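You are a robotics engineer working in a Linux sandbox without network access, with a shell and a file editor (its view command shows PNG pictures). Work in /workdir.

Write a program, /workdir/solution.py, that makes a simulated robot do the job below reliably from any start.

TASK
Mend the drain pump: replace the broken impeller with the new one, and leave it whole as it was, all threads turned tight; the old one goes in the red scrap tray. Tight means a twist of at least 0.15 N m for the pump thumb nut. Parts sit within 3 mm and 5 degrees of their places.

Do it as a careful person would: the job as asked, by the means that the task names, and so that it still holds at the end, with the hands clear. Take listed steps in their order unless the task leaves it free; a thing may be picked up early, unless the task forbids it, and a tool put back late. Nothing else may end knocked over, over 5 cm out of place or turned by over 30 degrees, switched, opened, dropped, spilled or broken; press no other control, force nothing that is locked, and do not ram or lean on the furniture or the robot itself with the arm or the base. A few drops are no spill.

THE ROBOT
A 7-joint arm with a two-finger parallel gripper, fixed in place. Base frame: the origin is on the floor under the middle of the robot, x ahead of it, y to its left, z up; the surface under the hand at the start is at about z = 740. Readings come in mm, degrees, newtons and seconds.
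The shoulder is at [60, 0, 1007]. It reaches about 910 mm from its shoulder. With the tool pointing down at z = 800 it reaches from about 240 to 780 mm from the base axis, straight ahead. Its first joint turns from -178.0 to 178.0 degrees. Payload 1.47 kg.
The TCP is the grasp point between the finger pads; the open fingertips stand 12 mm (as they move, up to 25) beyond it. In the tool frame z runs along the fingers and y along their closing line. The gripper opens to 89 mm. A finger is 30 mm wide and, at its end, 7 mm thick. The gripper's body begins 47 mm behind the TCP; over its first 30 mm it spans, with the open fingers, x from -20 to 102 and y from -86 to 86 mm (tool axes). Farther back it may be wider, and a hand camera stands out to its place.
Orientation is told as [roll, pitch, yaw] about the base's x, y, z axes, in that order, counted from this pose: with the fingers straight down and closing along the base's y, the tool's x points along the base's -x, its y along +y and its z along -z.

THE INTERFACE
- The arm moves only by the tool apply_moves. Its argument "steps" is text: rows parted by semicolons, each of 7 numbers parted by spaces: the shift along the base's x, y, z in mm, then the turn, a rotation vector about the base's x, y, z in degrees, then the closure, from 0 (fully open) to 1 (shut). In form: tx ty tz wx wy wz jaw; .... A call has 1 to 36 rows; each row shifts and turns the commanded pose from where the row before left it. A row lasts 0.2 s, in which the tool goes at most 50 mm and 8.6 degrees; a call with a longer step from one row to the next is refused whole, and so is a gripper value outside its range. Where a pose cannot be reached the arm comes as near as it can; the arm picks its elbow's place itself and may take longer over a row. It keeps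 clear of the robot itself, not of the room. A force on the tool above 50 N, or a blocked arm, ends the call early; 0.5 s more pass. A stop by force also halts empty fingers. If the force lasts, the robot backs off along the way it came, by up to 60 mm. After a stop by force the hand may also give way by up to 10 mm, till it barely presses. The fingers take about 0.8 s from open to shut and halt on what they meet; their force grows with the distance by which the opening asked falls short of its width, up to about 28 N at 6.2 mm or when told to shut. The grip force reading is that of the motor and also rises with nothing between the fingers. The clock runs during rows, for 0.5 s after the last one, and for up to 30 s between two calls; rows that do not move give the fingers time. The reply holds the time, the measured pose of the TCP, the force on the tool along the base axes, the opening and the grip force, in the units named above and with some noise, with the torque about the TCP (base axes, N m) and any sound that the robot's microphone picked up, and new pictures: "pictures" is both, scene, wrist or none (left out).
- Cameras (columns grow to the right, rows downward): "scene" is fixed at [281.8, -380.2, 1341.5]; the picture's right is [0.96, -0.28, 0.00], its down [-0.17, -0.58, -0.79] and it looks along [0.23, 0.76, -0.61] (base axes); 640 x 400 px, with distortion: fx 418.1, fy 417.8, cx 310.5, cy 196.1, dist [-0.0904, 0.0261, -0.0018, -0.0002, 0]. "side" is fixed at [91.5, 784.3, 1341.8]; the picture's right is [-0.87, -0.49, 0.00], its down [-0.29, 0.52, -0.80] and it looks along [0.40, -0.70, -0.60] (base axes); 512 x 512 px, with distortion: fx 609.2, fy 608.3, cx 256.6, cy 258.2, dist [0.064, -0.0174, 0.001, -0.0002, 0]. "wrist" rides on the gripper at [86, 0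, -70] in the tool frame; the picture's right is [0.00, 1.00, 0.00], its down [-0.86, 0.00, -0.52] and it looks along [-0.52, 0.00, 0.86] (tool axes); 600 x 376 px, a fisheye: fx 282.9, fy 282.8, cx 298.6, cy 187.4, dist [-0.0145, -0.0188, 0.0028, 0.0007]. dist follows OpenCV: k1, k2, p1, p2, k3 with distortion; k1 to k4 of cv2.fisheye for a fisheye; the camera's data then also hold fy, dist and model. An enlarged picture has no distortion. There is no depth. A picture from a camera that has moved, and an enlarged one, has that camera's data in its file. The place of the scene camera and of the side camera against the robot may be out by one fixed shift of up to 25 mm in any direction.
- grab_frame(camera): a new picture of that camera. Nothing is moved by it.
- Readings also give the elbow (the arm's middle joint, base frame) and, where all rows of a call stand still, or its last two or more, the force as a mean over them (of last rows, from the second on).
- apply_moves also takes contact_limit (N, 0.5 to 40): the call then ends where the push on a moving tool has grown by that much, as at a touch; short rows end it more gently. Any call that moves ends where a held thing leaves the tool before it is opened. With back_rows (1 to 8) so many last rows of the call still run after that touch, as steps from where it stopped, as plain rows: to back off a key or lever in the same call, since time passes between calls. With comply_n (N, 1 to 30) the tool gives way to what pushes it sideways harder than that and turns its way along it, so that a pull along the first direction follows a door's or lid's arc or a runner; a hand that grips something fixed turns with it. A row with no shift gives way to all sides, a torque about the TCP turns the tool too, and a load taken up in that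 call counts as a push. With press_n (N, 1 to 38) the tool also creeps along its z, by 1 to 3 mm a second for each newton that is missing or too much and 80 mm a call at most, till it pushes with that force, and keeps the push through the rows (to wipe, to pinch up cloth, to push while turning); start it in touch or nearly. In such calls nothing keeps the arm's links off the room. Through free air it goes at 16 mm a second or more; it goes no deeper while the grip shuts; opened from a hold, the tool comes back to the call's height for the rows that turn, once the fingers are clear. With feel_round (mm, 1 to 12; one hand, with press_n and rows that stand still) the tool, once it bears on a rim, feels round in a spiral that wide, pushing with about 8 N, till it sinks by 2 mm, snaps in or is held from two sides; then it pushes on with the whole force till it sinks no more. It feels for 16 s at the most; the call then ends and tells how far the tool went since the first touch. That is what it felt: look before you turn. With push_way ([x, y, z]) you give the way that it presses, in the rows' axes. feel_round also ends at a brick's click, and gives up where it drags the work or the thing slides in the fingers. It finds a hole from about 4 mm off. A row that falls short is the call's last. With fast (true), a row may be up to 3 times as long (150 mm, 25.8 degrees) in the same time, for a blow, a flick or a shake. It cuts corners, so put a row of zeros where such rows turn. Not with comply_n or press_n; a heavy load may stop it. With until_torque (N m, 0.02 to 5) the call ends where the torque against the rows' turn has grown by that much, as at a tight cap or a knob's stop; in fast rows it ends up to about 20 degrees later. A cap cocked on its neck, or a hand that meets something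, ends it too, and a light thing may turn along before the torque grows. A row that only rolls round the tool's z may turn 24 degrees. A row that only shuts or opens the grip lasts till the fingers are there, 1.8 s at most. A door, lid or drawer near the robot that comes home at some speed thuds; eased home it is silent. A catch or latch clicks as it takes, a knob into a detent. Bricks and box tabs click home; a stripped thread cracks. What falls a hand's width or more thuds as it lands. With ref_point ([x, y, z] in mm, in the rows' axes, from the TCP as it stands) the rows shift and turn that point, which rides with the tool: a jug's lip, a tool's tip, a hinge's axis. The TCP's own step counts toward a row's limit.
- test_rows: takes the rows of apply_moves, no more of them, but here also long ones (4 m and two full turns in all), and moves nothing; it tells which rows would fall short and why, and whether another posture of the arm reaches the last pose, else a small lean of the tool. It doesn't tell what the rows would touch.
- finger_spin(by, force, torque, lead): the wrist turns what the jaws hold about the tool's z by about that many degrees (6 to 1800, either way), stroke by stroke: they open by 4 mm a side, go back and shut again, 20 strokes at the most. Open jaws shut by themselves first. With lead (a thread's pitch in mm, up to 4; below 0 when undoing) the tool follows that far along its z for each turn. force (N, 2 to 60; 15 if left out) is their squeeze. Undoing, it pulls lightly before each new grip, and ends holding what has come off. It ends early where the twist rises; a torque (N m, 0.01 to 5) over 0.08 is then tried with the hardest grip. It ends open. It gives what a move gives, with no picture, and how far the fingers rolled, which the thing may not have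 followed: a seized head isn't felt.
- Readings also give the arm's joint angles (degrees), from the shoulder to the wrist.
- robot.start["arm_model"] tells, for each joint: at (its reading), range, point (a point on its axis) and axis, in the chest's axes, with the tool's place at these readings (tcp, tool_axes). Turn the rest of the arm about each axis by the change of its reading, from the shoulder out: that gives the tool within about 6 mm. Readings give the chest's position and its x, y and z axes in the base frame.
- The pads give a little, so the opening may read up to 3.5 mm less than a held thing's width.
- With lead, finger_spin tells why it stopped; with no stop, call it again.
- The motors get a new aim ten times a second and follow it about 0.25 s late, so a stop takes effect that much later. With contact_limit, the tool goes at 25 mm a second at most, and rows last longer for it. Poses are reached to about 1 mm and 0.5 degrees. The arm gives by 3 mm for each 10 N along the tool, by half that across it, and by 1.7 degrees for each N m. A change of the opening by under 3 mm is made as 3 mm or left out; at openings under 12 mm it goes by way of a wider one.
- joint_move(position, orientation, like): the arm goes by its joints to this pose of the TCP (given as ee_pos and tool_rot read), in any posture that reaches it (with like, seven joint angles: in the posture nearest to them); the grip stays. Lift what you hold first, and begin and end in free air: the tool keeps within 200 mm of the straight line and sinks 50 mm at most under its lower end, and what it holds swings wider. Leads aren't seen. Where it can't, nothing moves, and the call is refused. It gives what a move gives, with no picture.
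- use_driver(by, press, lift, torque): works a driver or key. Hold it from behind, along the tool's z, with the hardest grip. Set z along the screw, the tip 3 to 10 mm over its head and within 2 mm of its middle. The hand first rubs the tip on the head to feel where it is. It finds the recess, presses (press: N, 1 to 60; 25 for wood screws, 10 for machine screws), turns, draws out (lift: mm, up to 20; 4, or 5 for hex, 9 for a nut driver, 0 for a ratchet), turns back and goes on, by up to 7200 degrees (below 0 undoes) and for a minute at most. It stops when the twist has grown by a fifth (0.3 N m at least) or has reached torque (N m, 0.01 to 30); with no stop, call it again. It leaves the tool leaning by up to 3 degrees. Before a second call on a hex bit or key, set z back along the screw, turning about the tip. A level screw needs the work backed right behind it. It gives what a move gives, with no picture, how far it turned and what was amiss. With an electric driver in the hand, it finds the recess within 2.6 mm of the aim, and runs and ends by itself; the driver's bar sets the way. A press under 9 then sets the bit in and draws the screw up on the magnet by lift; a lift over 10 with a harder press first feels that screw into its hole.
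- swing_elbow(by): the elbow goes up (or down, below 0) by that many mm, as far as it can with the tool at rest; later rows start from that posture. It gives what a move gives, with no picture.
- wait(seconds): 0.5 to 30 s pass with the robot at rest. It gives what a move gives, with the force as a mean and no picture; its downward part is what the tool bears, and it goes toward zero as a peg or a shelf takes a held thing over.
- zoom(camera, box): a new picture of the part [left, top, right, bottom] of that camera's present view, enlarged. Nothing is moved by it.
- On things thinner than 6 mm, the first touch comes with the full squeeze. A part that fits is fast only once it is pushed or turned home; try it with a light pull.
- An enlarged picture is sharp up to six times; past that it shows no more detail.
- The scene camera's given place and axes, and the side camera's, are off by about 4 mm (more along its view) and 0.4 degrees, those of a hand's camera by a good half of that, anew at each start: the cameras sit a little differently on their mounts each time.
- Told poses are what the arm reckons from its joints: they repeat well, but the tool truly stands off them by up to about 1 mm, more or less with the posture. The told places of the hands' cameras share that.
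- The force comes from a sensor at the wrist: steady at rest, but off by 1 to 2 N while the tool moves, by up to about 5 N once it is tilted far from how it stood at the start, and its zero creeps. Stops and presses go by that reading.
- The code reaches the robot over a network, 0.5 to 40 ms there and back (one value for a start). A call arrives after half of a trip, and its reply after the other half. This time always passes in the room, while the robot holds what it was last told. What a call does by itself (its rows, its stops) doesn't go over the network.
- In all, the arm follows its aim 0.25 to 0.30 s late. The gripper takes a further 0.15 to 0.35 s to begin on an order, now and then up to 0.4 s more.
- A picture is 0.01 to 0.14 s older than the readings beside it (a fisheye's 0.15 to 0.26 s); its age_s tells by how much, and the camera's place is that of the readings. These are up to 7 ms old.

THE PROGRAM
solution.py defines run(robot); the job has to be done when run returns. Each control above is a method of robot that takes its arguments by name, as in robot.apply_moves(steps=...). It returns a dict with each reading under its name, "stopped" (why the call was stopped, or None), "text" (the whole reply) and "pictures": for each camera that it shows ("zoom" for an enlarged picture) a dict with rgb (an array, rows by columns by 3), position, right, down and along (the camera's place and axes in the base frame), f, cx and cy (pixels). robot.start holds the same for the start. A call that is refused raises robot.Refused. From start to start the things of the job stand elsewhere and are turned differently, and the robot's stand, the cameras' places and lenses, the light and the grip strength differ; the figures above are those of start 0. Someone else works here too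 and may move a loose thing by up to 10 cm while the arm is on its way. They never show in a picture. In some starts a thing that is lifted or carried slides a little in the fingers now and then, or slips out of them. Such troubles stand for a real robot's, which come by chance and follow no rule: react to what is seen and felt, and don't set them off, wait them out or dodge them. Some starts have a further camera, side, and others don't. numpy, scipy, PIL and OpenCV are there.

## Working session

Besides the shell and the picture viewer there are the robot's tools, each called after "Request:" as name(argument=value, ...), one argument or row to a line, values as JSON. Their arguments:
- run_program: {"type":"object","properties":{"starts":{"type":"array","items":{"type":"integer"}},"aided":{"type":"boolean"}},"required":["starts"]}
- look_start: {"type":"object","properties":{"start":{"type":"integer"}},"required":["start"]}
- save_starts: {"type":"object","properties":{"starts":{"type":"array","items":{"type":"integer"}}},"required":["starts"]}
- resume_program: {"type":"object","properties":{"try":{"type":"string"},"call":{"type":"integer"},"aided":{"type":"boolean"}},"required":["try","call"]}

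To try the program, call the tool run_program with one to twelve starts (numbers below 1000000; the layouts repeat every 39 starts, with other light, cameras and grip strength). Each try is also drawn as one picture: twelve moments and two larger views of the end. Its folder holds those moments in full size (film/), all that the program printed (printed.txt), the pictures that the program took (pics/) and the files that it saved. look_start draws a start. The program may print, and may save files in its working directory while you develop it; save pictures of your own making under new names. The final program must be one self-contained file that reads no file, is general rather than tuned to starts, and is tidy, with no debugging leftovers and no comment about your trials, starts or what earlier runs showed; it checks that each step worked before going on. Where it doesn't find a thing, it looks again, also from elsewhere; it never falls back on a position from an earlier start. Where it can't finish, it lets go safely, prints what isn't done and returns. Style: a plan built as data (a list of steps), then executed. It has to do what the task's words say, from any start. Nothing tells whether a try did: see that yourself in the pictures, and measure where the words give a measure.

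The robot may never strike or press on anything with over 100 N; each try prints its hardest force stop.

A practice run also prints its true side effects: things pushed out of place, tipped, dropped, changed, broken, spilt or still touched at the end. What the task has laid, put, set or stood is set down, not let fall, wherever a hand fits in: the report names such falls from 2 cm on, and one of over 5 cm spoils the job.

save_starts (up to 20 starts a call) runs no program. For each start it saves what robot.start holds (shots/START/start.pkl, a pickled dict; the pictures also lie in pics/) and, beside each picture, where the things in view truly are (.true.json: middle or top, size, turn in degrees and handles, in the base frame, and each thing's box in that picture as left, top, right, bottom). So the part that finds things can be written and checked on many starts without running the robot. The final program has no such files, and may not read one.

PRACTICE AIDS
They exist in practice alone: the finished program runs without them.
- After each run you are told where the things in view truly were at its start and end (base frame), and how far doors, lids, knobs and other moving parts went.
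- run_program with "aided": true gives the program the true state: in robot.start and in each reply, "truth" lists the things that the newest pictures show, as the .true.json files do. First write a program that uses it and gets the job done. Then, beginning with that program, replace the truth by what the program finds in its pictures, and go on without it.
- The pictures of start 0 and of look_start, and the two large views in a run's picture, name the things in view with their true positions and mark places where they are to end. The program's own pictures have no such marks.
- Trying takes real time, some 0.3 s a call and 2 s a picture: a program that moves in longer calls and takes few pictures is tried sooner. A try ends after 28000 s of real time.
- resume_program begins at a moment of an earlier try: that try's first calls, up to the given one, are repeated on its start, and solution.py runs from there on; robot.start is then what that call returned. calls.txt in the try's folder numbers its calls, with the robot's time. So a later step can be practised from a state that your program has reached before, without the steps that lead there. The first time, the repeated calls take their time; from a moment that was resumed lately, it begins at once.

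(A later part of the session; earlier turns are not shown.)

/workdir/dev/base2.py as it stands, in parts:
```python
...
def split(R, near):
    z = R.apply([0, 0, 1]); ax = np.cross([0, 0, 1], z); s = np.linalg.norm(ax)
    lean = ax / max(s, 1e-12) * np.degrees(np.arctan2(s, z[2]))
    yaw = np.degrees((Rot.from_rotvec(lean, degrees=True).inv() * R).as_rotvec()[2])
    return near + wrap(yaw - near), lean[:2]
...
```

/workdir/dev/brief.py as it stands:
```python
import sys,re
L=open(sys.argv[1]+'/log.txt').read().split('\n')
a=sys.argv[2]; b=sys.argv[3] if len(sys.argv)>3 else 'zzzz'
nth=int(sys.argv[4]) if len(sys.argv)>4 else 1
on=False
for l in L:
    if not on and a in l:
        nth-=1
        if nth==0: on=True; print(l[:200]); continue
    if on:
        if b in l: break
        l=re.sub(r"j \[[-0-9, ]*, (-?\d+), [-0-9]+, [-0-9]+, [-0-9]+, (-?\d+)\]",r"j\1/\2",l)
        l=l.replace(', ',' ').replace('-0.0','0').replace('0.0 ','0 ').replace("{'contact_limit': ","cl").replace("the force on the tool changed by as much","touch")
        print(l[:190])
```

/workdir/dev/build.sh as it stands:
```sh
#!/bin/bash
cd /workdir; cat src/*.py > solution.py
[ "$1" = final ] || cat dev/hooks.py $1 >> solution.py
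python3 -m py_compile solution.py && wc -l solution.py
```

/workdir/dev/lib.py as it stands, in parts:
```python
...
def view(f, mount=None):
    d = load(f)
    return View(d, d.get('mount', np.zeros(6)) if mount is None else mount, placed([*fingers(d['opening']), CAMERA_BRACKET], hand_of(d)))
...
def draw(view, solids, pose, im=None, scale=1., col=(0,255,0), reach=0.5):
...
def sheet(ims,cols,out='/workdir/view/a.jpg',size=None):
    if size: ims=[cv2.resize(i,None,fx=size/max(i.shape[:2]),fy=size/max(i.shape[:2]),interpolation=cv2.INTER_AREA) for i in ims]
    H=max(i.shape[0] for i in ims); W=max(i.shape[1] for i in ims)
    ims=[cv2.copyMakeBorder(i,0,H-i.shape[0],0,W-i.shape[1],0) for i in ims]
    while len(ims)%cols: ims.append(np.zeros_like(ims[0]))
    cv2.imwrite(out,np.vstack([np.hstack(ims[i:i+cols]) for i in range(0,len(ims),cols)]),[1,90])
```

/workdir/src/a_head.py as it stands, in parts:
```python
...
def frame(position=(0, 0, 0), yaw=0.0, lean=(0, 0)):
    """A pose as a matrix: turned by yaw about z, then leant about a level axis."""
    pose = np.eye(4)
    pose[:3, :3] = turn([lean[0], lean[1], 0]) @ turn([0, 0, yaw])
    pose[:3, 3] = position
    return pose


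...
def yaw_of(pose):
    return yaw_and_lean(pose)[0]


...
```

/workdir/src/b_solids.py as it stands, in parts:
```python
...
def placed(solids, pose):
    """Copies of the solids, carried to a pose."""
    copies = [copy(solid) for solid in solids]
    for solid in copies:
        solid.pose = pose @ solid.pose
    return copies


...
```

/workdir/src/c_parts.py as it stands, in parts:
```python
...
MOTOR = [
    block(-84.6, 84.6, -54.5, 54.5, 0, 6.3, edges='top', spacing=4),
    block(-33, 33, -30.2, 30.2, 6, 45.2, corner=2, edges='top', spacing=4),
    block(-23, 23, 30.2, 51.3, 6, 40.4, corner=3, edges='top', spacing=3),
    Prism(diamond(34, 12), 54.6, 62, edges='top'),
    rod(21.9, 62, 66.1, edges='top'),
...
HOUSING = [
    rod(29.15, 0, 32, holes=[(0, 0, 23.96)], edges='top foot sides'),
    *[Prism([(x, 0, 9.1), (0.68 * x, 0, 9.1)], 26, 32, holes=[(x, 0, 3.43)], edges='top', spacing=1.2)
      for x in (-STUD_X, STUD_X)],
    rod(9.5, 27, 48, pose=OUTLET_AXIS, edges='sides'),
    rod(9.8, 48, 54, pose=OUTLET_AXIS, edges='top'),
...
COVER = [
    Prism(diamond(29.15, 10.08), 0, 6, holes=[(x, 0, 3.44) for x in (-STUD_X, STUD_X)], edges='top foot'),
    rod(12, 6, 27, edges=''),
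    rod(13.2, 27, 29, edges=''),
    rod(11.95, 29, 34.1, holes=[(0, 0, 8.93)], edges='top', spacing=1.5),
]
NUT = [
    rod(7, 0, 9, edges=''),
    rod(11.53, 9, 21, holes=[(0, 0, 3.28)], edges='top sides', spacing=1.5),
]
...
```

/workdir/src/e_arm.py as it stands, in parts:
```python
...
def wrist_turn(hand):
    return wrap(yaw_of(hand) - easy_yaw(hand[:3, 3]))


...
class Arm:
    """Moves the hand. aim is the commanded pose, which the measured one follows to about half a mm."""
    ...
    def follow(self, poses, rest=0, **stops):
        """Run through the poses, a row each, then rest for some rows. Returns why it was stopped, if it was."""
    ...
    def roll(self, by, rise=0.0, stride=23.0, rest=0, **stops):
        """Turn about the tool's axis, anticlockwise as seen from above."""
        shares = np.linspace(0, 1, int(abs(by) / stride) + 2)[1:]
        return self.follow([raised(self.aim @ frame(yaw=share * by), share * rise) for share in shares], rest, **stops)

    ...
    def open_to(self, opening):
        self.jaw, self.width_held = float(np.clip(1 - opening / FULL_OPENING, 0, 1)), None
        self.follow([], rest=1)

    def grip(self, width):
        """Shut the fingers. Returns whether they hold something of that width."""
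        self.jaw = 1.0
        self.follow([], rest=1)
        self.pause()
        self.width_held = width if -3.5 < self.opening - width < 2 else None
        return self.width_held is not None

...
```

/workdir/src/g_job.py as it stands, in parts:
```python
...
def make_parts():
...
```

```bash
cd /workdir && grep -n -B6 -A14 "left the tool\|the held thing" runs/019_start44/log.txt | cut -c1-220 | sed 's/, / /g'; for s in 40 42 44; do echo == $s; grep -E "^# (pick|set_on|set_down)|GRIP" runs/019_start$s/log.txt | tr -s ' ' | tr '\n' ' ' | sed 's/# pick/\n/g; s/GRIP//g; s/True//g; s/None//g' | cut -c1-250; done
```

```text
388-  t454.1 2x [1.0 1.4 -4.4 0.1 -0.0 0.1] j0.65  -> [403.2 549.6 799.3] [0.0 -0.1 -126.3] F [-0.5 0.1 -0.3] T [-0.01 -0.05 0.02] op 30.9 j [43 48 21 78 -18 58 14] 
389-  t455.8 6x [0.1 0.2 -15.5 0.0 -0.0 0.0] j0.65 {'contact_limit': 5.0} -> [402.8 549.3 783.1] [0.0 -0.2 -126.3] F [0.0 0.3 -0.1] T [-0.03 0.0 0.03] op 30.9 j [44 49 20 79 -18 56 14] 
390-  t457.1 1x [0.0 0.0 0.0 0.0 0.0 0.0] j1.00  -> [403.1 549.5 783.5] [0.0 -0.2 -126.3] F [-0.27 0.03 -0.21] T [0.03 -0.02 0.03] op 14.3 j [44 49 20 78 -18 56 14] 
391-  t458.3 3x [0.0 0.0 0.0 0.0 0.0 0.0] j1.00  -> [403.1 549.5 783.4] [0.0 -0.2 -126.3] F [-0.23 0.01 -0.24] T [0.0 -0.01 0.03] op 14.3 j [44 49 20 78 -18 56 14] 
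392-    GRIP [ -1.12   0.   -38.79] -179.9 [-0.   0.2] None
393-# set_on ['new impeller']
394:  t459.8 4x [0.0 0.0 133.4 0.0 0.0 0.0] j1.00  -> [402.9 550.2 915.7] [0.0 0.2 -126.3] F [-0.4 -0.1 -0.4] T [0.02 -0.05 0.03] op 0.0 j [44 40 22 71 -15 71 12] ['stopped in row 4: the held thing lef
395-# release ['new impeller']
396-  t461.2 1x [0.0 0.0 0.0 0.0 0.0 0.0] j0.65  -> [402.8 550.2 915.6] [0.0 0.2 -126.3] F [-0.38 -0.08 -0.43] T [0.0 -0.07 0.02] op 30.9 j [44 40 22 71 -15 72 12] 
397-  t462.9 6x [0.0 0.0 26.0 0.0 0.0 0.0] j0.65 {'contact_limit': 8.0} -> [403.2 550.2 941.7] [0.0 0.2 -126.3] F [-0.2 0.1 -0.3] T [0.0 -0.04 0.03] op 30.9 j [44 40 23 68 -15 75 12] 
398-# pick ['new impeller']
399-# look_near ['new impeller']
400-  t464.3 4x [0.7 1.0 -31.7 9.8 -6.6 4.3] j0.65  -> [404.2 550.8 910.1] [-0.1 12.1 -121.8] F [-0.24 0.22 -0.37] T [-0.01 -0.06 0.01] op 30.9 j [39 31 24 90 -16 49 9] 
401-  PIC v026 zoom mot(456,287,797 y-53 t0) hou(371,-98,756 y-53 t0) cov(609,-65,757 y66 t0) new(405,551,755 y149 t0) nut(320,368,750 y113 t0) nut(308,284,750 y104 t0) bro(458,86,755 y20 t0)
402-    search n=6 [405.09 489.03 742.18] 0.24 [-0.  0.] score 0.20
403-    search n=6 [403.74 548.99 742.79] 59.45 [-0.  0.] score 0.83
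404-  t466.1 1x [0.0 0.0 0.0 0.0 0.0 0.0] j0.65  -> [404.2 550.8 910.1] [-0.1 12.1 -121.8] F [-0.23 0.19 -0.22] T [0.0 -0.03 0.02] op 30.9 j [39 31 24 90 -16 50 9] 
405-  t467.6 5x [-0.0 -2.1 -107.1 -10.3 6.2 1.3] j0.65  -> [404.1 549.3 802.8] [-0.2 0.1 -120.6] F [-0.15 0.32 -0.73] T [-0.01 -0.04 0.03] op 30.9 j [43 47 21 78 -18 58 8] 
406-  PIC v027 zoom mot(456,287,797 y-53 t0) hou(371,-98,756 y-53 t0) cov(609,-65,757 y66 t0) new(405,551,755 y149 t0) nut(320,368,750 y113 t0) nut(308,284,750 y104 t0) bro(458,86,755 y20 t0)
407-    search n=6 [404.37 549.43 743.68] 59.49 [-0.  0.] score 0.98
408-    fit n=6 views=2 [403.85 549.02 742.91] 59.38 score 0.90
== 40

 ['first nut']   [ -0.17 0. -31.53] 30.04 [-0.1 0.1]  # set_down []   [ -0.46 -0.15 -31.41] 30.04 [-0.08 -0.44]  
 ['second nut']   [ -0.44 0. -33.47] 29.88 [0.1 0. ]  # set_down []   [ -0.5 0.06 -33.31] 29.88 [ 0.1 -0.08]  
 ['cover']   [ -0.65 0. -34.01] -0.16 [-0.1 0.1]  # set_down []   [ -0.7 -0.57 -33.23] -3.31 [-0.27 0.23]  
 ['housing']   [ -0.18 0. -39.23] 42.76 [ 0.1 -0.2]  # set_down []   [ 0.07 0.67 -39.11] 39.26 [0.11 1.58]  
 ['old impeller']   [ 0.07 0. -34.59] -0.22 [-0. 0.]  # set_down []   [ 0.11 -0.04 -34.46] -0.26 [-0.01 -0.94]  
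 ['new impeller']   [ 13.84 0. -40.72] -175.46 [ 0.19 -20.8 ]  # set_down []   [ 14.51 0.47 -41.06] -175.62 [ 0.09 -21.11]  
 ['new impeller']   [ -0.46 0. -38.36] 179.86 [ 0.1 -0. ]  # set_on ['new impeller']   [ -0.98 0.57 -39.46] -174.84 [0.08 0.15]    [ -0.94 0.65 -39.65] -175.28 [ 0.07 -0.07]  
 ['housing']   [ 0.24 0. -40.09] 136.77 [-0. 0.1]  # set_on ['housing']   [ -0.19 0.2 -39.37] 137.18 [-0.02 0.14]    [ -0.62 0.14 -39.46] 137.19 [0.03 0.24]  
 ['cover']   [ 0.25 0. -32.73] 0.03 [ 0. -0.2]  # set_on ['cover']   [ 1.19 0.07 -32.41] 3.22 [-0.24 0.02]    [ 1.05 -0.14 -32.73] 3.19 [-0.42 0.04]  
 ['first nut']   [ 0.2 0. -31.76] 179.7 [-0.2 0.1]  # set_on ['first nut']   [ 0.19 0.44 -31.5 ] 179.7 [-0.24 0.09]    [ 0.19 0.65 -31.1 ] 179.7 [-0.26 0.09]  
 ['second nut']   [ 0.17 0. -31.66] -150.08 [-0.1 0. ]  # set_on ['second nut']   [ 0.31 0.43 -30.82] -150.09 [-0.12 -0.2 ]    [ 0.26 0.54 -30.94] -150.09 [-0.11 -0.33]  
== 42

 ['first nut']   [ 0.09 0. -30.92] 30.09 [-0.5 0. ]  # set_down []   [ -0.09 -0.61 -31.14] 30.09 [-0.44 -0.17]  
 ['second nut']   [-3.000e-02 0.000e+00 -3.309e+01] 30.19 [-0. 0.]  # set_down []   [ -0.38 0.11 -33.17] 30.19 [-0.01 -0.45]  
 ['cover']   [ 0.83 0. -32.97] 0.07 [-0. -0.1]  # set_down []   [ 1.46 -0.44 -33.27] 0.01 [ 0.05 -0.19]  
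 ['housing']   [ -0.46 0. -39.02] 43.14 [-0.2 0.2]  # set_down []   [ -0.16 -0.6 -39.13] 43.37 [-0.08 0.06]  
 ['old impeller']   [ -0.19 0. -34.27] 0.18 [-0.2 -0.1]  # set_down []   [ 1.36 -0.89 -34.76] -0.53 [-0.2 -0.42]  
 ['new impeller']   [ 18.36 0. -39.33] 141.1 [ -0.09 -28.1 ]  # set_down []   [ 19.02 -0.53 -39.55] 141.56 [ 0.16 -28.11]  
 ['new impeller']   [ -0.34 0. -38.52] -89.81 [-0.1 -0.1]  # set_on ['new impeller']   [ -1.04 -0.63 -38.77] -89.66 [-0.07 -0.53]    [ -1.3 -0.5 -38.38] -89.88 [-0.07 -0.67]    [ -1.2 -0.63 -38.38] -89.88 [-0.06 -0.72]    [ -1.22 -0.76 -38.42] -90.12
 ['housing']   [-1.000e-02 0.000e+00 -3.946e+01] 43.18 [-0.3 0.1]  # set_on ['housing']   [ 1.00e-02 -6.90e-01 -3.99e+01] 43.42 [-0.31 0.33]    [ 0.12 -1.04 -39.88] 43.41 [-0.31 0.26]  
 ['cover']   [ 0.6 0. -33.35] 179.87 [0.1 0.2]  # set_on ['cover']   [ 0.61 -0.45 -33.44] 180.0 [0.1 0.25]    [ 0.74 -0.5 -33.54] 179.95 [0.1 0.19]  
 ['first nut']   [ 0.15 0. -31.6 ] 90.1 [0.1 0.1]  # set_on ['first nut']   [ 0.24 -1. -31.48] 90.1 [0.1 0.38]    [ 0.23 -0.76 -31.53] 90.1 [0.08 0.35]  
 ['second nut']   [ 0.38 0. -31.73] -150.14 [-0. 0.]  # set_on ['second nut']   [ 1.000e-02 -6.700e-01 -3.229e+01] -150.14 [ 0.07 -0.74]    [ -0.13 -0.67 -31.85] -150.14 [ 0.08 -0.79]    [ -0.18 -0.53 -31.45] -150.14 [ 0.08 -0.55]    [ -0.37 -0.81 -3
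 ['second nut']   [ 0.1 0. -31.49] 90.08 [ 0.1 -0.2]  # set_on ['second nut']   [ 0.31 -0.66 -31.57] 90.08 [0.13 0. ]    [ 0.42 -0.88 -31.75] 90.08 [ 0.13 -0.01]  
== 44

 ['first nut']   [ 1.1 0. -32.34] 30.01 [-0.2 -0.1]  # set_down []   [ 1.14 -0.51 -31.79] 30.01 [-0.12 -0.29]  
 ['second nut']   [ 1.000e-02 0.000e+00 -3.327e+01] 149.89 [ 0. -0.2]  # set_down []   [ -0.32 -0.3 -33.71] 149.89 [ 0.01 -0.88]  
 ['cover']   [ -0.41 0. -33.37] 179.87 [0.1 0.1]  # set_down []   [ 0.12 0.67 -32.75] 176.17 [0.36 0.2 ]  
 ['housing']   [ 0.6 0. -39.41] 136.62 [-0. 0.]  # set_down []   [ 0.89 0.38 -39.47] 136.39 [ 0.04 -0.33]  
 ['old impeller']   [ 0.25 0. -34.07] -179.96 [-0.1 -0.1]  # set_down []   [ 1.37 0.54 -33.87] -179.89 [-0.12 -0.43]  
 ['new impeller']   [ -1.12 0. -38.79] -179.9 [-0. 0.2]  # set_on ['new impeller'] 
 ['new impeller']   [ -0.33 0. -38.89] 179.98 [-0.2 0.2]  # set_on ['new impeller']   [ -0.58 -0.05 -38.38] -179.92 [-0.19 -0.18]    [ -0.72 -0.17 -38.46] 179.92 [-0.18 -0.42]  
 ['housing']   [ 0.04 0. -39.49] 137.09 [-0.1 0.1]  # set_on ['housing']   [ 0.71 0.65 -39.86] 136.83 [-0.07 -0.59]    [ 0.38 0.42 -40. ] 136.8 [-0.19 -0.52]  
 ['cover']   [ 0.1 0. -33.69] -179.95 [-0.2 -0. ]  # set_on ['cover']   [ -0.2 -0.95 -33.65] -179.9 [-0.51 -0.08]    [ -0.66 -0.77 -33.83] -179.91 [-0.69 -0.08]  
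 ['first nut']   [ -0.52 0. -31.77] 119.98 [0.2 0.3]  # set_on ['first nut']   [ -0.75 0.3 -31.72] 119.98 [ 0.17 -0.34]    [ -0.75 0.31 -31.4 ] 119.98 [ 0.16 -0.21]  
 ['second nut']   [ -0.46 0. -32.3 ] -89.81 [0.3 0. ]  # set_on ['second nut']   [ -0.23 0.23 -31.64] -89.81 [0.28 0.6 ]    [ -0.2 0.21 -31.6 ] -89.81 [0.28 0.6 ]    [ 1.000e-02 -0.000e+00 -3.122e+01] -89.82 [0.29 0.84]    [-1.000e-02 1.600e-01 -3.14
```

```bash
cd /workdir && python3 dev/brief.py runs/019_start42 "set_on ['second nut" "screw_down" | grep -v "^# meas\|search\|fit n" | cut -c1-150 | sed -E 's/(PIC v[0-9]+) zoom (mot\([^)]*\)).*(nut\([^)]*\) nut\([^)]*\)).*/\1 \2 \3/' | head -60; grep -n " 73[3-6]\.\| 74[01]\." runs/019_start40/calls.txt
```

```text
# set_on ['second nut']
  t745.5 4x [0 0 138.4 0 0 0.0] j1.00  -> [460.8 224.1 910.2] [0 -0.1 150.2] F [0 0.1 -0.7] T [02 0.02 01] op 23.4 j2/59 
  t747.8 9x [98.5 76.7 0 0 0 66.9] j1.00  -> [560 301.0 909.8] [0 -0.2 -143.1] F [-0.1 0 -0.3] T [02 0 01] op 23.4 j8/-3 
  t748.9 3x [0 0 -11.2 0 0 0.0] j1.00  -> [559.5 300.6 899.1] [0 -0.1 -143.3] F [-0.39 0.26 -0.38] T [07 05 01] op 23.4 j8/-3 
  PIC v064 zoom mot(580,345,797 y-113 t0) hou(568,350,818 y-114 t0) cov(580,346,851 y-113 t0) new(580,345,819 y67 t0) nut(600,391,850 y-108 t0) nut(56
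    GRIP [ 1.000e-02 -6.700e-01 -3.229e+01] -150.14 [ 0.07 -0.74] True
  PIC v065 zoom mot(580,345,797 y-113 t0) hou(568,350,818 y-114 t0) cov(580,346,851 y-113 t0) new(580,345,819 y67 t0) nut(600,391,850 y-108 t0) nut(56
    PUMP [579.67 346.95 739.81] -113.01 True 
  t750.8 2x [0.3 -0.6 -8.8 0.5 -0.6 0.2] j1.00  -> [560.1 299.9 890.0] [0.2 0.7 -143.0] F [-0.1 0.4 -0.3] T [06 0.01 01] op 23.4 j8/-3 
  PIC v066 zoom mot(580,345,797 y-113 t0) hou(568,350,818 y-114 t0) cov(580,346,851 y-113 t0) new(580,345,819 y67 t0) nut(600,391,850 y-108 t0) nut(56
    GRIP [ -0.13  -0.67 -31.85] -150.14 [ 0.08 -0.79] True
  PIC v067 zoom mot(580,345,797 y-113 t0) hou(568,350,818 y-114 t0) cov(580,346,851 y-113 t0) new(580,345,819 y67 t0) nut(600,391,850 y-108 t0) nut(56
    PUMP [579.51 346.91 739.88] -112.99 True 
  t752.7 2x [-0.2 -0.1 -0.3 0.1 0 0.1] j1.00  -> [560 299.9 889.8] [0.2 0.7 -143.0] F [-0.2 0.4 -0.1] T [07 0 01] op 23.4 j8/-3 
  t754.5 14x [0 0 -20 0 0 0.0] j1.00 cl5.0} -> [560.5 300.5 886.2] [0 0.8 -143.0] F [-0.4 0.6 0.6] T [08 0 01] op 23.4 j8/-3 ['stopped in row 7: touch
  t755.4 2x [0 0 3.6 0 0 0.0] j1.00 cl10.0} -> [560.1 300 889.4] [0 0.8 -143.0] F [-0.2 0 -0.3] T [01 0 02] op 23.4 j8/-4 
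  t756.6 3x [0 0 0 0 0 0.0] j1.00  -> [560.1 300 889.6] [0 0.8 -143.0] F [-0.1 0.04 -0.35] T [04 0 02] op 23.4 j8/-4 
  PIC v068 zoom mot(580,345,797 y-113 t0) hou(568,350,818 y-114 t0) cov(580,346,851 y-113 t0) new(580,345,819 y67 t0) nut(600,391,850 y-108 t0) nut(56
    GRIP [ -0.18  -0.53 -31.45] -150.14 [ 0.08 -0.55] True
  PIC v069 zoom mot(580,345,797 y-113 t0) hou(568,350,818 y-114 t0) cov(580,346,851 y-113 t0) new(580,345,819 y67 t0) nut(600,391,850 y-108 t0) nut(56
    PUMP [579.61 346.75 739.89] -113.01 True 
  t758.4 2x [0 0 -0.3 -0.1 0.2 0.0] j1.00  -> [560.1 300 889.6] [0 0.8 -143.0] F [0 0 -0.4] T [02 0.02 02] op 23.4 j8/-4 
  t760.1 14x [0 0 -20 0 0 0.0] j1.00 cl5.0} -> [560.2 300.1 886.5] [0 0.8 -143.0] F [-0.5 -0.1 1.1] T [05 01 01] op 23.4 j8/-3 ['stopped in row 6: tou
  t761.0 2x [0 0 2.9 0 0 0.0] j1.00 cl10.0} -> [560 300 889.0] [0 0.9 -143.0] F [0 0.7 -0.4] T [-0.12 0.02 02] op 23.4 j8/-4 
  t762.1 3x [0 0 0 0 0 0.0] j1.00  -> [560 300 888.9] [0 0.8 -143.0] F [0.02 0.55 -0.41] T [-0.1 0.02 02] op 23.4 j8/-3 
  PIC v070 zoom mot(580,345,797 y-113 t0) hou(568,350,818 y-114 t0) cov(580,346,851 y-113 t0) new(580,345,819 y67 t0) nut(600,391,850 y-108 t0) nut(56
    GRIP [ -0.37  -0.81 -31.65] -150.14 [ 0.11 -0.57] True
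  PIC v071 zoom mot(580,345,797 y-113 t0) hou(568,350,818 y-114 t0) cov(580,346,851 y-113 t0) new(580,345,819 y67 t0) nut(600,391,850 y-108 t0) nut(56
    PUMP [579.57 347.02 739.9 ] -113.0 True 
  t764.0 2x [0.3 0.7 0.3 0 0.1 0.0] j1.00  -> [560.1 300.3 889.0] [-0.1 0.3 -143.0] F [-0.1 0.3 -0.4] T [06 0 02] op 23.4 j8/-4 
  t765.7 14x [0 0 -20 0 0 0.0] j1.00 cl5.0} -> [560.5 300.3 886.2] [-0.1 0.3 -143.0] F [-0.5 0 1.0] T [06 0 02] op 23.4 j8/-4 ['stopped in row 6: touc
  t766.6 2x [0 0 3.4 0 0 0.0] j1.00 cl10.0} -> [560.4 300.4 889.2] [-0.1 0.3 -143.0] F [-0.3 0.2 -0.2] T [04 03 02] op 23.4 j8/-4 
  t767.8 3x [0 0 0 0 0 0.0] j1.00  -> [560.4 300.4 889.1] [-0.1 0.3 -143.0] F [-0.25 0.2 -0.12] T [05 03 01] op 23.4 j8/-4 
  PIC v072 zoom mot(580,345,797 y-113 t0) hou(568,350,818 y-114 t0) cov(580,346,851 y-113 t0) new(580,345,819 y67 t0) nut(600,391,850 y-108 t0) nut(56
    GRIP [ -0.46  -0.75 -31.5 ] -150.14 [ 0.11 -0.5 ] True
  PIC v073 zoom mot(580,345,797 y-113 t0) hou(568,350,818 y-114 t0) cov(580,346,851 y-113 t0) new(580,345,819 y67 t0) nut(600,391,850 y-108 t0) nut(56
    PUMP [579.47 346.92 739.76] -113.03 True 
  t769.6 2x [-0.9 -1.7 -0.2 0 0 0] j1.00  -> [559.7 298.9 889.4] [-0.1 0.3 -143.0] F [0.1 0.5 -0.2] T [09 0.02 02] op 23.4 j8/-4 
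  t771.4 14x [0 0 -20 0 0 0.0] j1.00 cl5.0} -> [559.5 299.0 885.0] [-0.1 0.3 -143.0] F [-0.6 0.2 -0.2] T [04 05 01] op 23.4 j8/-4 ['stopped in row 6: 
  t772.5 3x [0 0 4.3 0 0 0.0] j1.00 cl10.0} -> [559.1 299.0 889.1] [-0.1 0.3 -143.0] F [-0.2 0.4 -0.5] T [07 01 02] op 23.4 j8/-4 
  t773.6 3x [0 0 0 0 0 0.0] j1.00  -> [559.1 298.9 889.1] [-0.1 0.3 -143.0] F [-0.21 0.34 -0.39] T [06 01 02] op 23.4 j8/-4 
  PIC v074 zoom mot(580,345,797 y-113 t0) hou(568,350,818 y-114 t0) cov(580,346,851 y-113 t0) new(580,345,819 y67 t0) nut(600,391,850 y-108 t0) nut(56
    GRIP [ -0.63  -0.59 -31.4 ] -150.14 [ 0.11 -0.66] True
  PIC v075 zoom mot(580,345,797 y-113 t0) hou(568,350,818 y-114 t0) cov(580,346,851 y-113 t0) new(580,345,819 y67 t0) nut(600,391,850 y-108 t0) nut(56
    PUMP [579.57 346.87 739.78] -113.01 True 
  t775.4 2x [-0.6 1.1 0 0.1 -0.2 0.1] j1.00  -> [558.6 299.7 890.1] [0 0.9 -142.5] F [-0.4 0.4 -0.3] T [08 05 02] op 23.4 j8/-4 
  t777.3 14x [0 0 -20 0 0 0.0] j1.00 cl5.0} -> [559.2 299.3 885.3] [0 0.8 -142.5] F [-0.3 -0.4 0.0] T [01 01 01] op 23.4 j8/-4 ['stopped in row 7: tou
  t778.2 2x [0 0 3.9 0 0 0.0] j1.00 cl10.0} -> [558.6 299.8 889.4] [0 0.8 -142.5] F [0 0.1 -0.1] T [04 0.01 02] op 23.4 j8/-4 
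  t779.3 3x [0 0 0 0 0 0.0] j1.00  -> [558.7 299.7 889.4] [0 0.8 -142.5] F [-0.18 0.29 -0.16] T [05 02 02] op 23.4 j8/-4 
  PIC v076 zoom mot(580,345,797 y-113 t0) hou(568,350,818 y-114 t0) cov(580,346,851 y-113 t0) new(580,345,819 y67 t0) nut(600,391,850 y-108 t0) nut(56
    GRIP [ -0.69  -0.79 -31.16] -150.14 [ 0.13 -0.55] True
  PIC v077 zoom mot(580,345,797 y-113 t0) hou(568,350,818 y-114 t0) cov(580,346,851 y-113 t0) new(580,345,819 y67 t0) nut(600,391,850 y-108 t0) nut(56
    PUMP [579.49 346.98 739.87] -112.99 True 
  t781.1 2x [1.8 -0.7 -0.2 0 0.1 -0.1] j1.00  -> [561.0 299.4 889.0] [-0.1 0.5 -142.8] F [-0.6 0.2 -0.1] T [05 07 02] op 23.4 j8/-4 
  PIC v078 zoom mot(580,345,797 y-113 t0) hou(568,350,818 y-114 t0) cov(580,346,851 y-113 t0) new(580,345,819 y67 t0) nut(600,391,850 y-108 t0) nut(56
    GRIP [ -0.75  -0.94 -31.26] -150.14 [ 0.15 -0.36] True
  PIC v079 zoom mot(580,345,797 y-113 t0) hou(568,350,818 y-114 t0) cov(580,346,851 y-113 t0) new(580,345,819 y67 t0) nut(600,391,850 y-108 t0) nut(56
    PUMP [579.25 346.91 739.85] -113.04 True 
  t783.0 2x [-0.1 -0.2 0.1 -0.1 0.2 0] j1.00  -> [560.9 299.5 889.0] [-0.1 0.5 -142.7] F [-0.5 0.2 -0.1] T [06 06 02] op 23.4 j8/-4 
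  t784.7 14x [0 0 -20 0 0 0.0] j1.00 cl5.0} -> [561.1 299.6 886.1] [0 0.8 -142.8] F [-0.4 -0.1 1.0] T [01 03 01] op 23.4 j8/-4 ['stopped in row 6: tou
488:488 733.7 s apply_moves
489:489 735.0 s apply_moves
490:490 736.2 s apply_moves
493:493 741.2 s apply_moves
```

```bash
cd /workdir && python3 dev/brief.py runs/019_start42 "set_on ['second nut" "screw_down" 2 | grep -v "^# meas\|search\|fit n" | sed -E 's/(PIC v[0-9]+) zoom.*/\1/'| cut -c1-150; grep "PIC v06[4-9]\|PIC v07[24]" runs/019_start42/log.txt | cut -c1-12,125-200; grep PUMP runs/019_start42/log.txt | tr -s ' ' | cut -c6-70 | awk '{printf "%s |", $0} END{print ""}'
cat > dev/t6.py <<'E'
exec(open('/workdir/dev/lib.py').read())
P=make_parts()
ims=[]
for n,pp in ((65,(579.67,346.95,739.81)),(67,(579.51,346.91,739.88))):
    v=view('runs/019_start42/v%03d.pkl'%n)
    S=MOTOR+placed(HOUSING,P['housing'].seat)+placed(COVER,P['cover'].seat)+placed(NUT,P['first nut'].seat)
    ims.append(draw(v,S,frame(pp,-113.0),scale=1.2))
sheet(ims,2)
E
python3 dev/t6.py
```

```text
# set_on ['second nut']
  t814.2 4x [0 0 137.3 0 0 0.0] j1.00  -> [473.8 438.4 908.7] [-0.2 0.2 -90.0] F [0.1 0.4 -0.7] T [08 0.03 01] op 23.1 j22/-36 
  t816.1 7x [85.2 -138.1 0 0.2 0 -53.2] j1.00  -> [559.7 300.8 910.4] [-0.1 0.3 -142.9] F [0 0.3 -0.3] T [06 0.02 02] op 23.1 j10/-3 
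  t817.3 3x [0 0 -11.7 0 0 0.0] j1.00  -> [560 300.5 897.6] [-0.1 0.3 -143.3] F [01 0.01 -0.43] T [01 0.01 02] op 23.1 j10/-3 
  PIC v083
    GRIP [  0.31  -0.66 -31.57] 90.08 [0.13 0.  ] True
  PIC v084
    PUMP [579.48 346.84 739.85] -113.0 True 
  t819.1 2x [0.9 -0.4 -8.7 -0.1 0.2 0.1] j1.00  -> [560.7 300.9 888.9] [-0.1 0 -143.0] F [-0.3 0.2 0.0] T [04 03 02] op 23.1 j10/-3 
  PIC v085
    GRIP [  0.42  -0.88 -31.75] 90.08 [ 0.13 01] True
  PIC v086
    PUMP [579.4  346.9  739.89] -113.01 True 
  t821.0 2x [0.1 -0.2 0.3 0 0 0] j1.00  -> [560.6 300.8 889.7] [-0.1 0 -143.0] F [-0.1 0.2 0.1] T [05 0 02] op 23.1 j10/-3 
  t823.5 14x [0 0 -20 0 0 0.0] j1.00 cl5.0} -> [560.4 300.5 878.1] [-0.1 0 -143.0] F [-0.3 0.2 0.9] T [06 0 01] op 23.1 j10/-3 ['stopped in row 10: to
    -> set_on True
# release ['second nut']
  t824.7 1x [0 0 0 0 0 0.0] j0.55  -> [560.4 300.5 878.2] [-0.1 0 -143.0] F [-0.23 0.14 0.56] T [01 01 02] op 39.2 j10/-3 
  t826.4 6x [0 0 26.0 0 0 0.0] j0.55 cl8.0} -> [561.1 301.1 904.4] [-0.1 0 -143.0] F [-0.1 0.2 0.3] T [05 0 02] op 39.2 j10/-3 
  PIC v064 z0,391,850 y-108 t0) nut(560,301,878 y47 t0) bro(581,138,755 y-160 t0)
  PIC v065 z0,391,850 y-108 t0) nut(561,301,878 y47 t0) bro(581,138,755 y-160 t0)
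  PIC v066 z0,391,850 y-108 t0) nut(561,300,869 y48 t1) bro(581,138,755 y-160 t0)
  PIC v067 z0,391,850 y-108 t0) nut(561,300,869 y48 t1) bro(581,138,755 y-160 t0)
  PIC v068 z0,391,850 y-108 t0) nut(561,300,869 y48 t1) bro(581,138,755 y-160 t0)
  PIC v069 z0,391,850 y-108 t0) nut(561,300,869 y48 t1) bro(581,138,755 y-160 t0)
  PIC v072 z0,391,850 y-108 t0) nut(561,300,868 y48 t0) bro(581,138,755 y-160 t0)
  PIC v074 z0,391,850 y-108 t0) nut(560,299,868 y48 t0) bro(581,138,755 y-160 t0)
 [578.45 344.59 740. ] -113.4 None  | [578.63 345.39 740. ] -113.26 None [-0.33 -1.76 1.81 0.01 -0.19  | [578.62 345.47 739.66] -113.4 True  | [579.07 345.75 740.08] -113.01 True  | [578.72 345.9 739.7 ] -113.31 True  | [578.75 345.32 739.91] -113.31 True  | [578.78 345.71 740.33] -113.23 True  | [578.58 345.62 739.88] -113.26 True  | [578.75 345.7 740.23] -113.22 True  | [578.94 346.14 740.17] -113.34 True  | [578.96 346.25 740.07] -113.33 True  | [578.88 346.1 740.08] -113.34 True  | [578.94 346.16 740.09] -113.35 True  | [579.09 346.37 740.19] -113.32 True  | [579.08 346.35 740.08] -113.34 True  | [579.12 346.32 740.08] -113.33 True  | [578.73 346.13 739.63] -113.55 True  | [578.51 346.28 739.66] -113.53 True  | [579.07 346.3 739.97] -113.13 True  | [578.99 346.25 740. ] -113.22 True  | [579.44 346.19 740.18] -113.28 True  | [579.32 346.21 740.16] -113.28 True  | [579.42 346.42 740.11] -113.2 True  | [579.67 346.95 739.81] -113.01 True  | [579.51 346.91 739.88] -112.99 True  | [579.61 346.75 739.89] -113.01 True  | [579.57 347.02 739.9 ] -113.0 True  | [579.47 346.92 739.76] -113.03 True  | [579.57 346.87 739.78] -113.01 True  | [579.49 346.98 739.87] -112.99 True  | [579.25 346.91 739.85] -113.04 True  | [579.48 346.84 739.85] -113.0 True  | [579.4 346.9 739.89] -113.01 True  | [578.54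 346.38 740.19] -113.52 True  | [578.55 346.43 740.29] -113.57 True  | [578.2 346.24 740.24] -113.76 True  |
```

View /workdir/view/a.jpg

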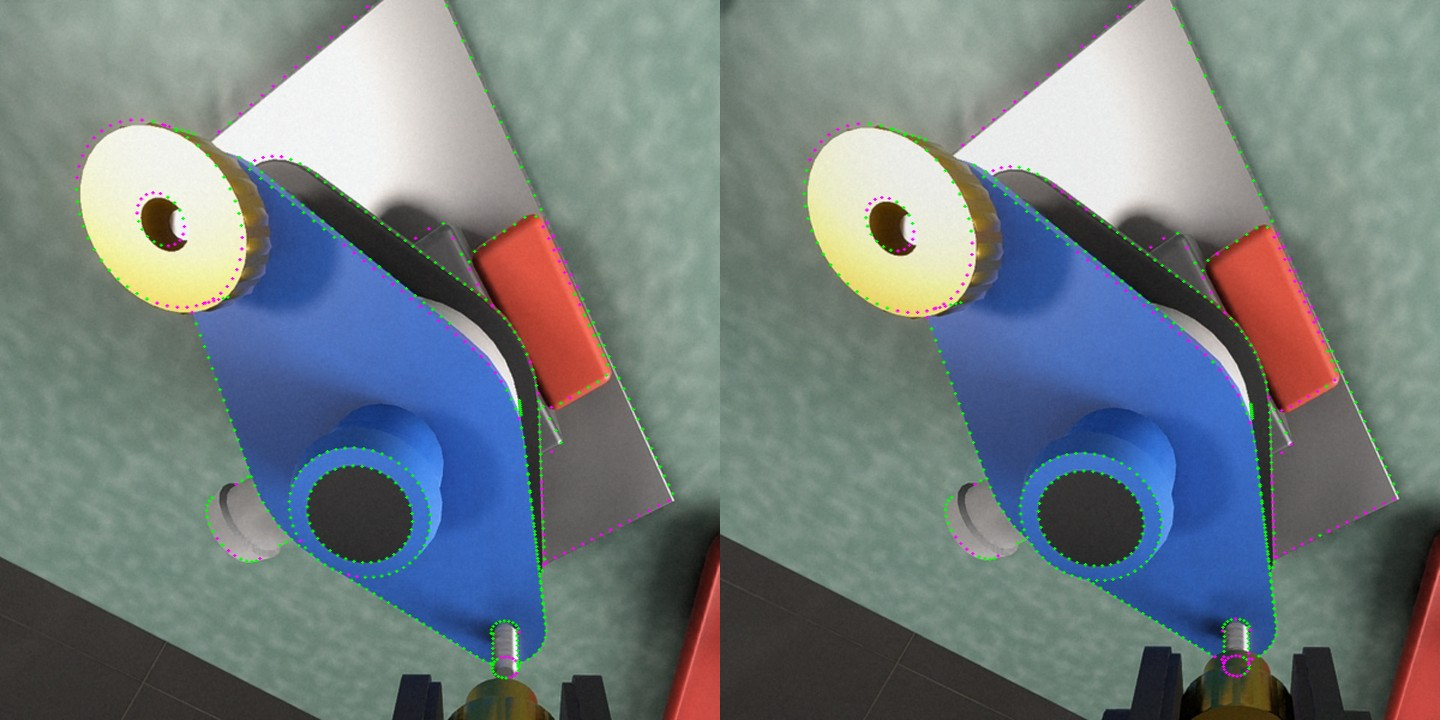

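```bash
cd /workdir && grep -n " 75[2-5]\." runs/019_start42/calls.txt; cat > dev/x_feel.py <<'E'
def _run(robot):
    arm = Arm(robot); arm.jaw=1.0
    print(robot.start['ee_pos'])
    r=robot.apply_moves(steps='; '.join(['0 0 0 0 0 0 1']*10), press_n=6, feel_round=3); print(r['text'])
    r=robot.apply_moves(steps='; '.join(['0 0 0 0 0 0 1']*3)); print(r['ee_pos'],r['contact_force'],r['time'])
    r=robot.apply_moves(steps='0 0 3 0 0 0 1; 0 0 0 0 0 0 1'); print(r['ee_pos'],r['contact_force'],r['time'])
    r=robot.apply_moves(steps='0 0 3 0 0 0 1; 0 0 0 0 0 0 1'); print(r['ee_pos'],r['contact_force'],r['time'])
E
dev/build.sh dev/x_feel.py
```

```text
530:530 752.7 s apply_moves
531:531 754.5 s apply_moves
532:532 755.4 s apply_moves
1354 solution.py
```

Request:
resume_program(
  try="019_start42",
  call=531,
)

```text
start 42: the program ran to its end; ended at 762 s after 5 calls; force stops 0; side effects: pump nut1 is still touched; picture: runs/020_start42/film.png
truly, at the start (base frame, mm): pump motor middle [579.0, 344.0, 797.0], turned -113.0 degrees; pump housing middle [568.0, 349.0, 818.0], turned -113.0 degrees; pump cover middle [579.0, 344.0, 851.0], turned -113.0 degrees; new impeller middle [625.0, 594.0, 755.0], turned 8.0 degrees; pump thumb nut middle [599.0, 390.0, 850.0], turned -113.0 degrees; pump thumb nut middle [560.0, 298.0, 850.0], turned -113.0 degrees; red scrap tray top [580.0, 135.0, 744.0], turned -57.0 degrees; red scrap tray middle [580.0, 135.0, 747.0], turned -57.0 degrees
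truly, at the end (base frame, mm): pump motor middle [580.0, 345.0, 797.0], turned -113.0 degrees; pump housing middle [568.0, 350.0, 818.0], turned -114.0 degrees; pump cover middle [580.0, 345.0, 851.0], turned -113.0 degrees; new impeller middle [580.0, 345.0, 819.0], turned 67.0 degrees; pump thumb nut middle [600.0, 391.0, 850.0], turned -108.0 degrees; pump thumb nut middle [560.0, 299.0, 862.0], turned 48.0 degrees; broken impeller middle [581.0, 138.0, 755.0], turned -160.0 degrees; red scrap tray top [580.0, 135.0, 744.0], turned -57.0 degrees; red scrap tray middle [580.0, 135.0, 747.0], turned -57.0 degrees; leaflet middle [867.0, 398.0, 873.0], turned -94.0 degrees; parts tray middle [587.0, 626.0, 747.0], turned -108.0 degrees
[560.5, 300.3, 886.3]
time: 758.8
ee_pos: [558.5, 298.5, 877.2]
tool_rot: [0.0, 0.9, -143.0]
contact_force: [0.3, 0.6, 0.8]
mean force: [-0.86, 0.13, 4.52]
wrist_torque: [-0.01, -0.03, -0.02]
opening: 23.1
finger_force: 27.5
joint angles: [23.8, 25.7, 8.3, 98.3, -4.2, 55.4, -3.4]
elbow: [216.0, 77.1, 1248.1]
joints allow a turn about the tool's z of: [190.0, -200.0]
the tool went since the first touch: [-1.8, -1.6, -9.1]
chest position: [-0.1, -0.0, 1007.1]
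chest axes: [[1.0, 0.0, 0.0], [0.0, 1.0, 0.0], [0.0, 0.0, 1.0]]
stopped in row 10: it sank and bears again, or is held from two sides; the commanded pose is now the measured one
[558.5, 298.5, 877.2] [0.0, 0.5, 0.7] 759.9
[558.6, 298.6, 880.5] [0.0, 0.4, -0.3] 760.8
[558.3, 298.6, 883.0] [0.0, 0.2, -0.2] 761.8
```

```bash
cd /workdir && cat > dev/x_tight.py <<'E'
def _run(robot):
    arm = Arm(robot); arm.jaw=1.0
    def nutyaw():
        r=robot.grab_frame(camera='scene'); r2=robot.grab_frame(camera='wrist')
        return [(t['centre'][1],t['yaw']) for t in (r.get('truth') or [])+(r2.get('truth') or []) if 'nut' in t['name'] and abs(t['centre'][1]-374)<8][:1]
    def tz(n=4):
        out=[]
        for _ in range(n): arm.follow([],rest=1); out.append(arm.reply['wrist_torque'][2])
        return out
    print('start',robot.start['tool_rot'],nutyaw())
    arm.roll(-150,-0.4); print(round(yaw_of(arm.hand)),nutyaw(),tz())
    for k in range(24):
        arm.roll(-5); print(round(yaw_of(arm.hand)),nutyaw(),tz(),arm.opening,arm.reply['finger_force'])
    for k in range(10):
        arm.roll(5); print('back',round(yaw_of(arm.hand)),nutyaw(),tz(),arm.opening)
E
dev/build.sh dev/x_tight.py
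```

```text
1362 solution.py
```

Request:
resume_program(
  try="019_start40",
  call=490,
  aided=true,
)

```text
start 40: the program ran to its end; ended at 874 s after 248 calls; force stops 0; side effects: pump nut0 is still touched; picture: runs/021_start40/film.png
truly, at the start (base frame, mm): pump motor middle [590.0, 324.0, 797.0], turned -86.0 degrees; pump housing middle [578.0, 323.0, 818.0], turned -86.0 degrees; pump cover middle [590.0, 324.0, 851.0], turned -86.0 degrees; new impeller middle [627.0, 560.0, 755.0], turned 49.0 degrees; pump thumb nut middle [586.0, 374.0, 850.0], turned -86.0 degrees; pump thumb nut middle [594.0, 274.0, 850.0], turned -86.0 degrees; red scrap tray top [682.0, 147.0, 744.0], turned -96.0 degrees
truly, at the end (base frame, mm): pump motor middle [590.0, 324.0, 797.0], turned -86.0 degrees; pump housing middle [578.0, 324.0, 818.0], turned -86.0 degrees; pump cover middle [589.0, 325.0, 851.0], turned 95.0 degrees; new impeller middle [590.0, 324.0, 819.0], turned 5.0 degrees; pump thumb nut middle [586.0, 374.0, 851.0], turned 37.0 degrees; pump thumb nut middle [473.0, 199.0, 750.0], turned -17.0 degrees; broken impeller middle [680.0, 149.0, 755.0], turned -40.0 degrees; red scrap tray top [682.0, 147.0, 744.0], turned -96.0 degrees; parts tray middle [629.0, 566.0, 747.0], turned -88.0 degrees; red scrap tray middle [682.0, 147.0, 747.0], turned -96.0 degrees; leaflet middle [871.0, 342.0, 873.0], turned -90.0 degrees
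start [0.1, -0.2, -54.7] [(374.0, -171.0)]
155 [(374.0, 40.0)] [-0.01, -0.02, -0.02, -0.03]
150 [(374.0, 35.0)] [0.02, 0.02, 0.02, 0.01] 23.7 28.2
145 [(374.0, 30.0)] [0.01, 0.0, 0.0, -0.01] 23.7 28.2
141 [(374.0, 25.0)] [0.03, 0.03, 0.02, 0.02] 23.7 28.3
135 [(374.0, 20.0)] [0.03, 0.02, 0.02, 0.01] 23.7 27.7
130 [(374.0, 15.0)] [0.04, 0.04, 0.04, 0.03] 23.7 27.7
126 [(374.0, 11.0)] [0.06, 0.04, 0.04, 0.04] 23.7 27.9
121 [(374.0, 10.0)] [0.01, -0.01, -0.02, -0.01] 23.7 27.7
116 [(374.0, 8.0)] [0.08, 0.08, 0.01, -0.02] 23.0 27.4
111 [(374.0, 4.0)] [0.05, 0.05, 0.02, 0.03] 23.0 27.4
106 [(374.0, 1.0)] [0.08, 0.07, 0.11, 0.02] 23.0 27.8
101 [(374.0, -2.0)] [0.2, 0.09, 0.07, 0.08] 23.0 28.0
96 [(374.0, -5.0)] [0.18, 0.11, 0.08, 0.09] 23.0 28.0
91 [(374.0, -6.0)] [0.14, 0.15, 0.09, 0.11] 23.7 28.4
86 [(374.0, -7.0)] [0.06, 0.11, 0.02, 0.09] 23.7 28.0
81 [(374.0, -7.0)] [0.03, 0.06, -0.06, 0.01] 23.7 27.7
76 [(374.0, -7.0)] [0.1, -0.06, 0.01, -0.06] 23.7 27.8
71 [(374.0, -7.0)] [0.09, 0.02, 0.0, -0.03] 23.0 28.3
66 [(374.0, -7.0)] [0.13, 0.16, 0.2, 0.07] 23.0 27.8
61 [(374.0, -7.0)] [0.23, 0.16, 0.03, 0.05] 23.7 27.8
56 [(374.0, -8.0)] [0.22, 0.06, 0.06, 0.01] 23.7 27.8
51 [(374.0, -8.0)] [0.05, 0.02, 0.0, -0.02] 23.7 27.9
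46 [(374.0, -8.0)] [0.05, -0.01, 0.06, 0.01] 23.7 28.1
41 [(374.0, -8.0)] [0.04, 0.0, -0.04, -0.06] 23.0 28.0
36 [(374.0, -8.0)] [0.19, 0.13, 0.16, -0.02] 23.0 27.5
back 40 [(374.0, -8.0)] [-0.12, -0.14, -0.01, -0.1] 23.0
back 45 [(374.0, -4.0)] [-0.13, -0.09, -0.08, -0.09] 23.0
back 50 [(374.0, 1.0)] [-0.12, -0.03, -0.02, -0.03] 23.0
back 55 [(374.0, 7.0)] [-0.07, -0.03, -0.03, -0.04] 23.0
back 60 [(374.0, 12.0)] [-0.03, -0.03, -0.02, -0.03] 23.0
back 65 [(374.0, 17.0)] [-0.01, -0.01, -0.01, -0.01] 23.0
back 70 [(374.0, 22.0)] [-0.02, -0.01, -0.01, -0.01] 23.0
back 76 [(374.0, 27.0)] [-0.03, -0.03, -0.02, -0.02] 23.0
back 80 [(374.0, 32.0)] [-0.03, -0.03, -0.03, -0.03] 23.0
back 85 [(374.0, 37.0)] [-0.01, -0.03, -0.03, -0.03] 23.0
```

```bash
cd /workdir && python3 dev/brief.py runs/019_start40 "unscrew ['first" | grep -v "PIC\|^# meas\|search\|fit n" | head -12 | cut -c1-140; sed -n 24,36p runs/019_start40/calls.txt; cat > dev/x_tight.py <<'E'
def _run(robot):
    arm = Arm(robot); arm.jaw=1.0
    def nutyaw():
        r2=robot.grab_frame(camera='wrist')
        return [t['yaw'] for t in (r2.get('truth') or []) if 'nut' in t['name'] and abs(t['centre'][1]-374)<8][:1]
    def show(t): print(t, round(yaw_of(arm.hand)), nutyaw(), arm.reply['wrist_torque'][2], arm.opening, (arm.reply['stopped'] or '')[:45])
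    def back():
        arm.open_to(33); arm.roll(90-wrist_turn(arm.aim)); arm.grip(23.7); show('regrip')
    def loosen(): arm.roll(-30); arm.roll(75); show('loosened')
    arm.roll(-150,-0.4); show('near')
    back(); arm.roll(-150); show('fast 150'); 
    back(); arm.roll(-150); show('fast 150 again')
    back(); arm.roll(-150,stride=6); show('30deg/s')
    back(); loosen()
    back(); arm.roll(-150,stride=6); show('30deg/s')
    for tq in (0.12,0.15,0.18,0.21,0.25,0.3):
        back(); arm.roll(-90,stride=6,until_torque=tq); show('until %.2f'%tq)
    back(); loosen(); back()
    for tq in (0.2,0.3):
        r=robot.finger_spin(by=120,force=28,torque=tq,lead=1); arm.reply=r; arm.aim=arm.hand
        print([l for l in r['text'].split('\n')[4:] if not l.startswith(('joint','elbow','chest'))]); show('spin')
E
dev/build.sh dev/x_tight.py
```

```text
# unscrew ['first nut']
  t50.7 1x [0 0 0 0 0 0.0] j0.55  -> [591.8 322.2 929.9] [0.1 -0.1 -28.9] F [08 0.12 -0.12] T [02 02 0.0] op 40 j37/-107 
  t51.8 swing_elbow {'by': 12} -> [592.0 322.0 930.3] [0.1 -0.2 -28.9] F [0.1 0 -0.1] T [0.01 0.01 0.0] op 40 j22/-113 
  t57.5 26x [-4.7 51.4 -22.0 0.1 0.1 -205.8] j0.55  -> [587.2 373.4 910.0] [-0.1 -0.3 125.1] F [0.2 -0.1 0.0] T [0.01 0.02 0.0] op 40 j-11/8
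  t58.7 3x [0 0 -8.0 0 0 0.0] j0.55  -> [587.2 373.9 901.6] [-0.1 -0.1 125.2] F [07 0.25 0.33] T [01 02 0.0] op 40 j-11/86 
    PUMP [590.76 322.9  740.43] -86.03 True 
  t59.9 2x [0 -0.3 -8.0 0 0 0.0] j0.55  -> [586.5 373.3 893.6] [-0.1 -0.1 125.2] F [0.3 0.2 0.2] T [01 0.05 0.01] op 40 j-11/86 
  t61.8 7x [0.2 -0.1 -20.3 0 0 0.0] j0.55 cl5.0} -> [587.0 373.6 873.1] [-0.1 -0.1 125.2] F [0.2 0.2 0.1] T [02 0.04 0.01] op 40 j-11/86 
  t63.2 1x [0 0 0 0 0 0.0] j1.00  -> [586.9 373.5 873.1] [-0.1 -0.1 125.2] F [03 -0.13 0.35] T [-0.14 0.19 0.03] op 24.0 j-11/86 
  t64.4 3x [0 0 0 0 0 0.0] j1.00  -> [586.9 373.6 873.1] [0 -0.1 125.2] F [-0.34 -0.34 0.63] T [-0.1 0.13 0.0] op 24.0 j-11/86 
  t67.3 8x [0 0 0.5 0 -0.1 180.0] j1.00  -> [587.2 372.9 873.4] [0 -0.1 -54.9] F [0.7 0.5 -0.6] T [03 0 0.02] op 24.0 j20/-82 
  t69.3 1x [0 0 0 0 0 0.0] j0.63  -> [586.8 373.3 873.8] [0 -0.1 -54.9] F [0.32 0.18 -0.65] T [02 0.04 0.0] op 32.6 j20/-82 
24 44.8 s apply_moves
25 44.9 s zoom
26 50.7 s apply_moves
27 51.8 s swing_elbow
28 57.5 s apply_moves
29 58.7 s apply_moves
30 58.7 s zoom
31 59.9 s apply_moves
32 61.8 s apply_moves
33 63.2 s apply_moves
34 64.4 s apply_moves
35 67.3 s apply_moves
36 69.3 s apply_moves
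1368 solution.pyTraceback (most recent call last):
  File "/workdir/dev/brief.py", line 14, in <module>
    print(l[:190])
    ~~~~~^^^^^^^^^
BrokenPipeError: [Errno 32] Broken pipe
```

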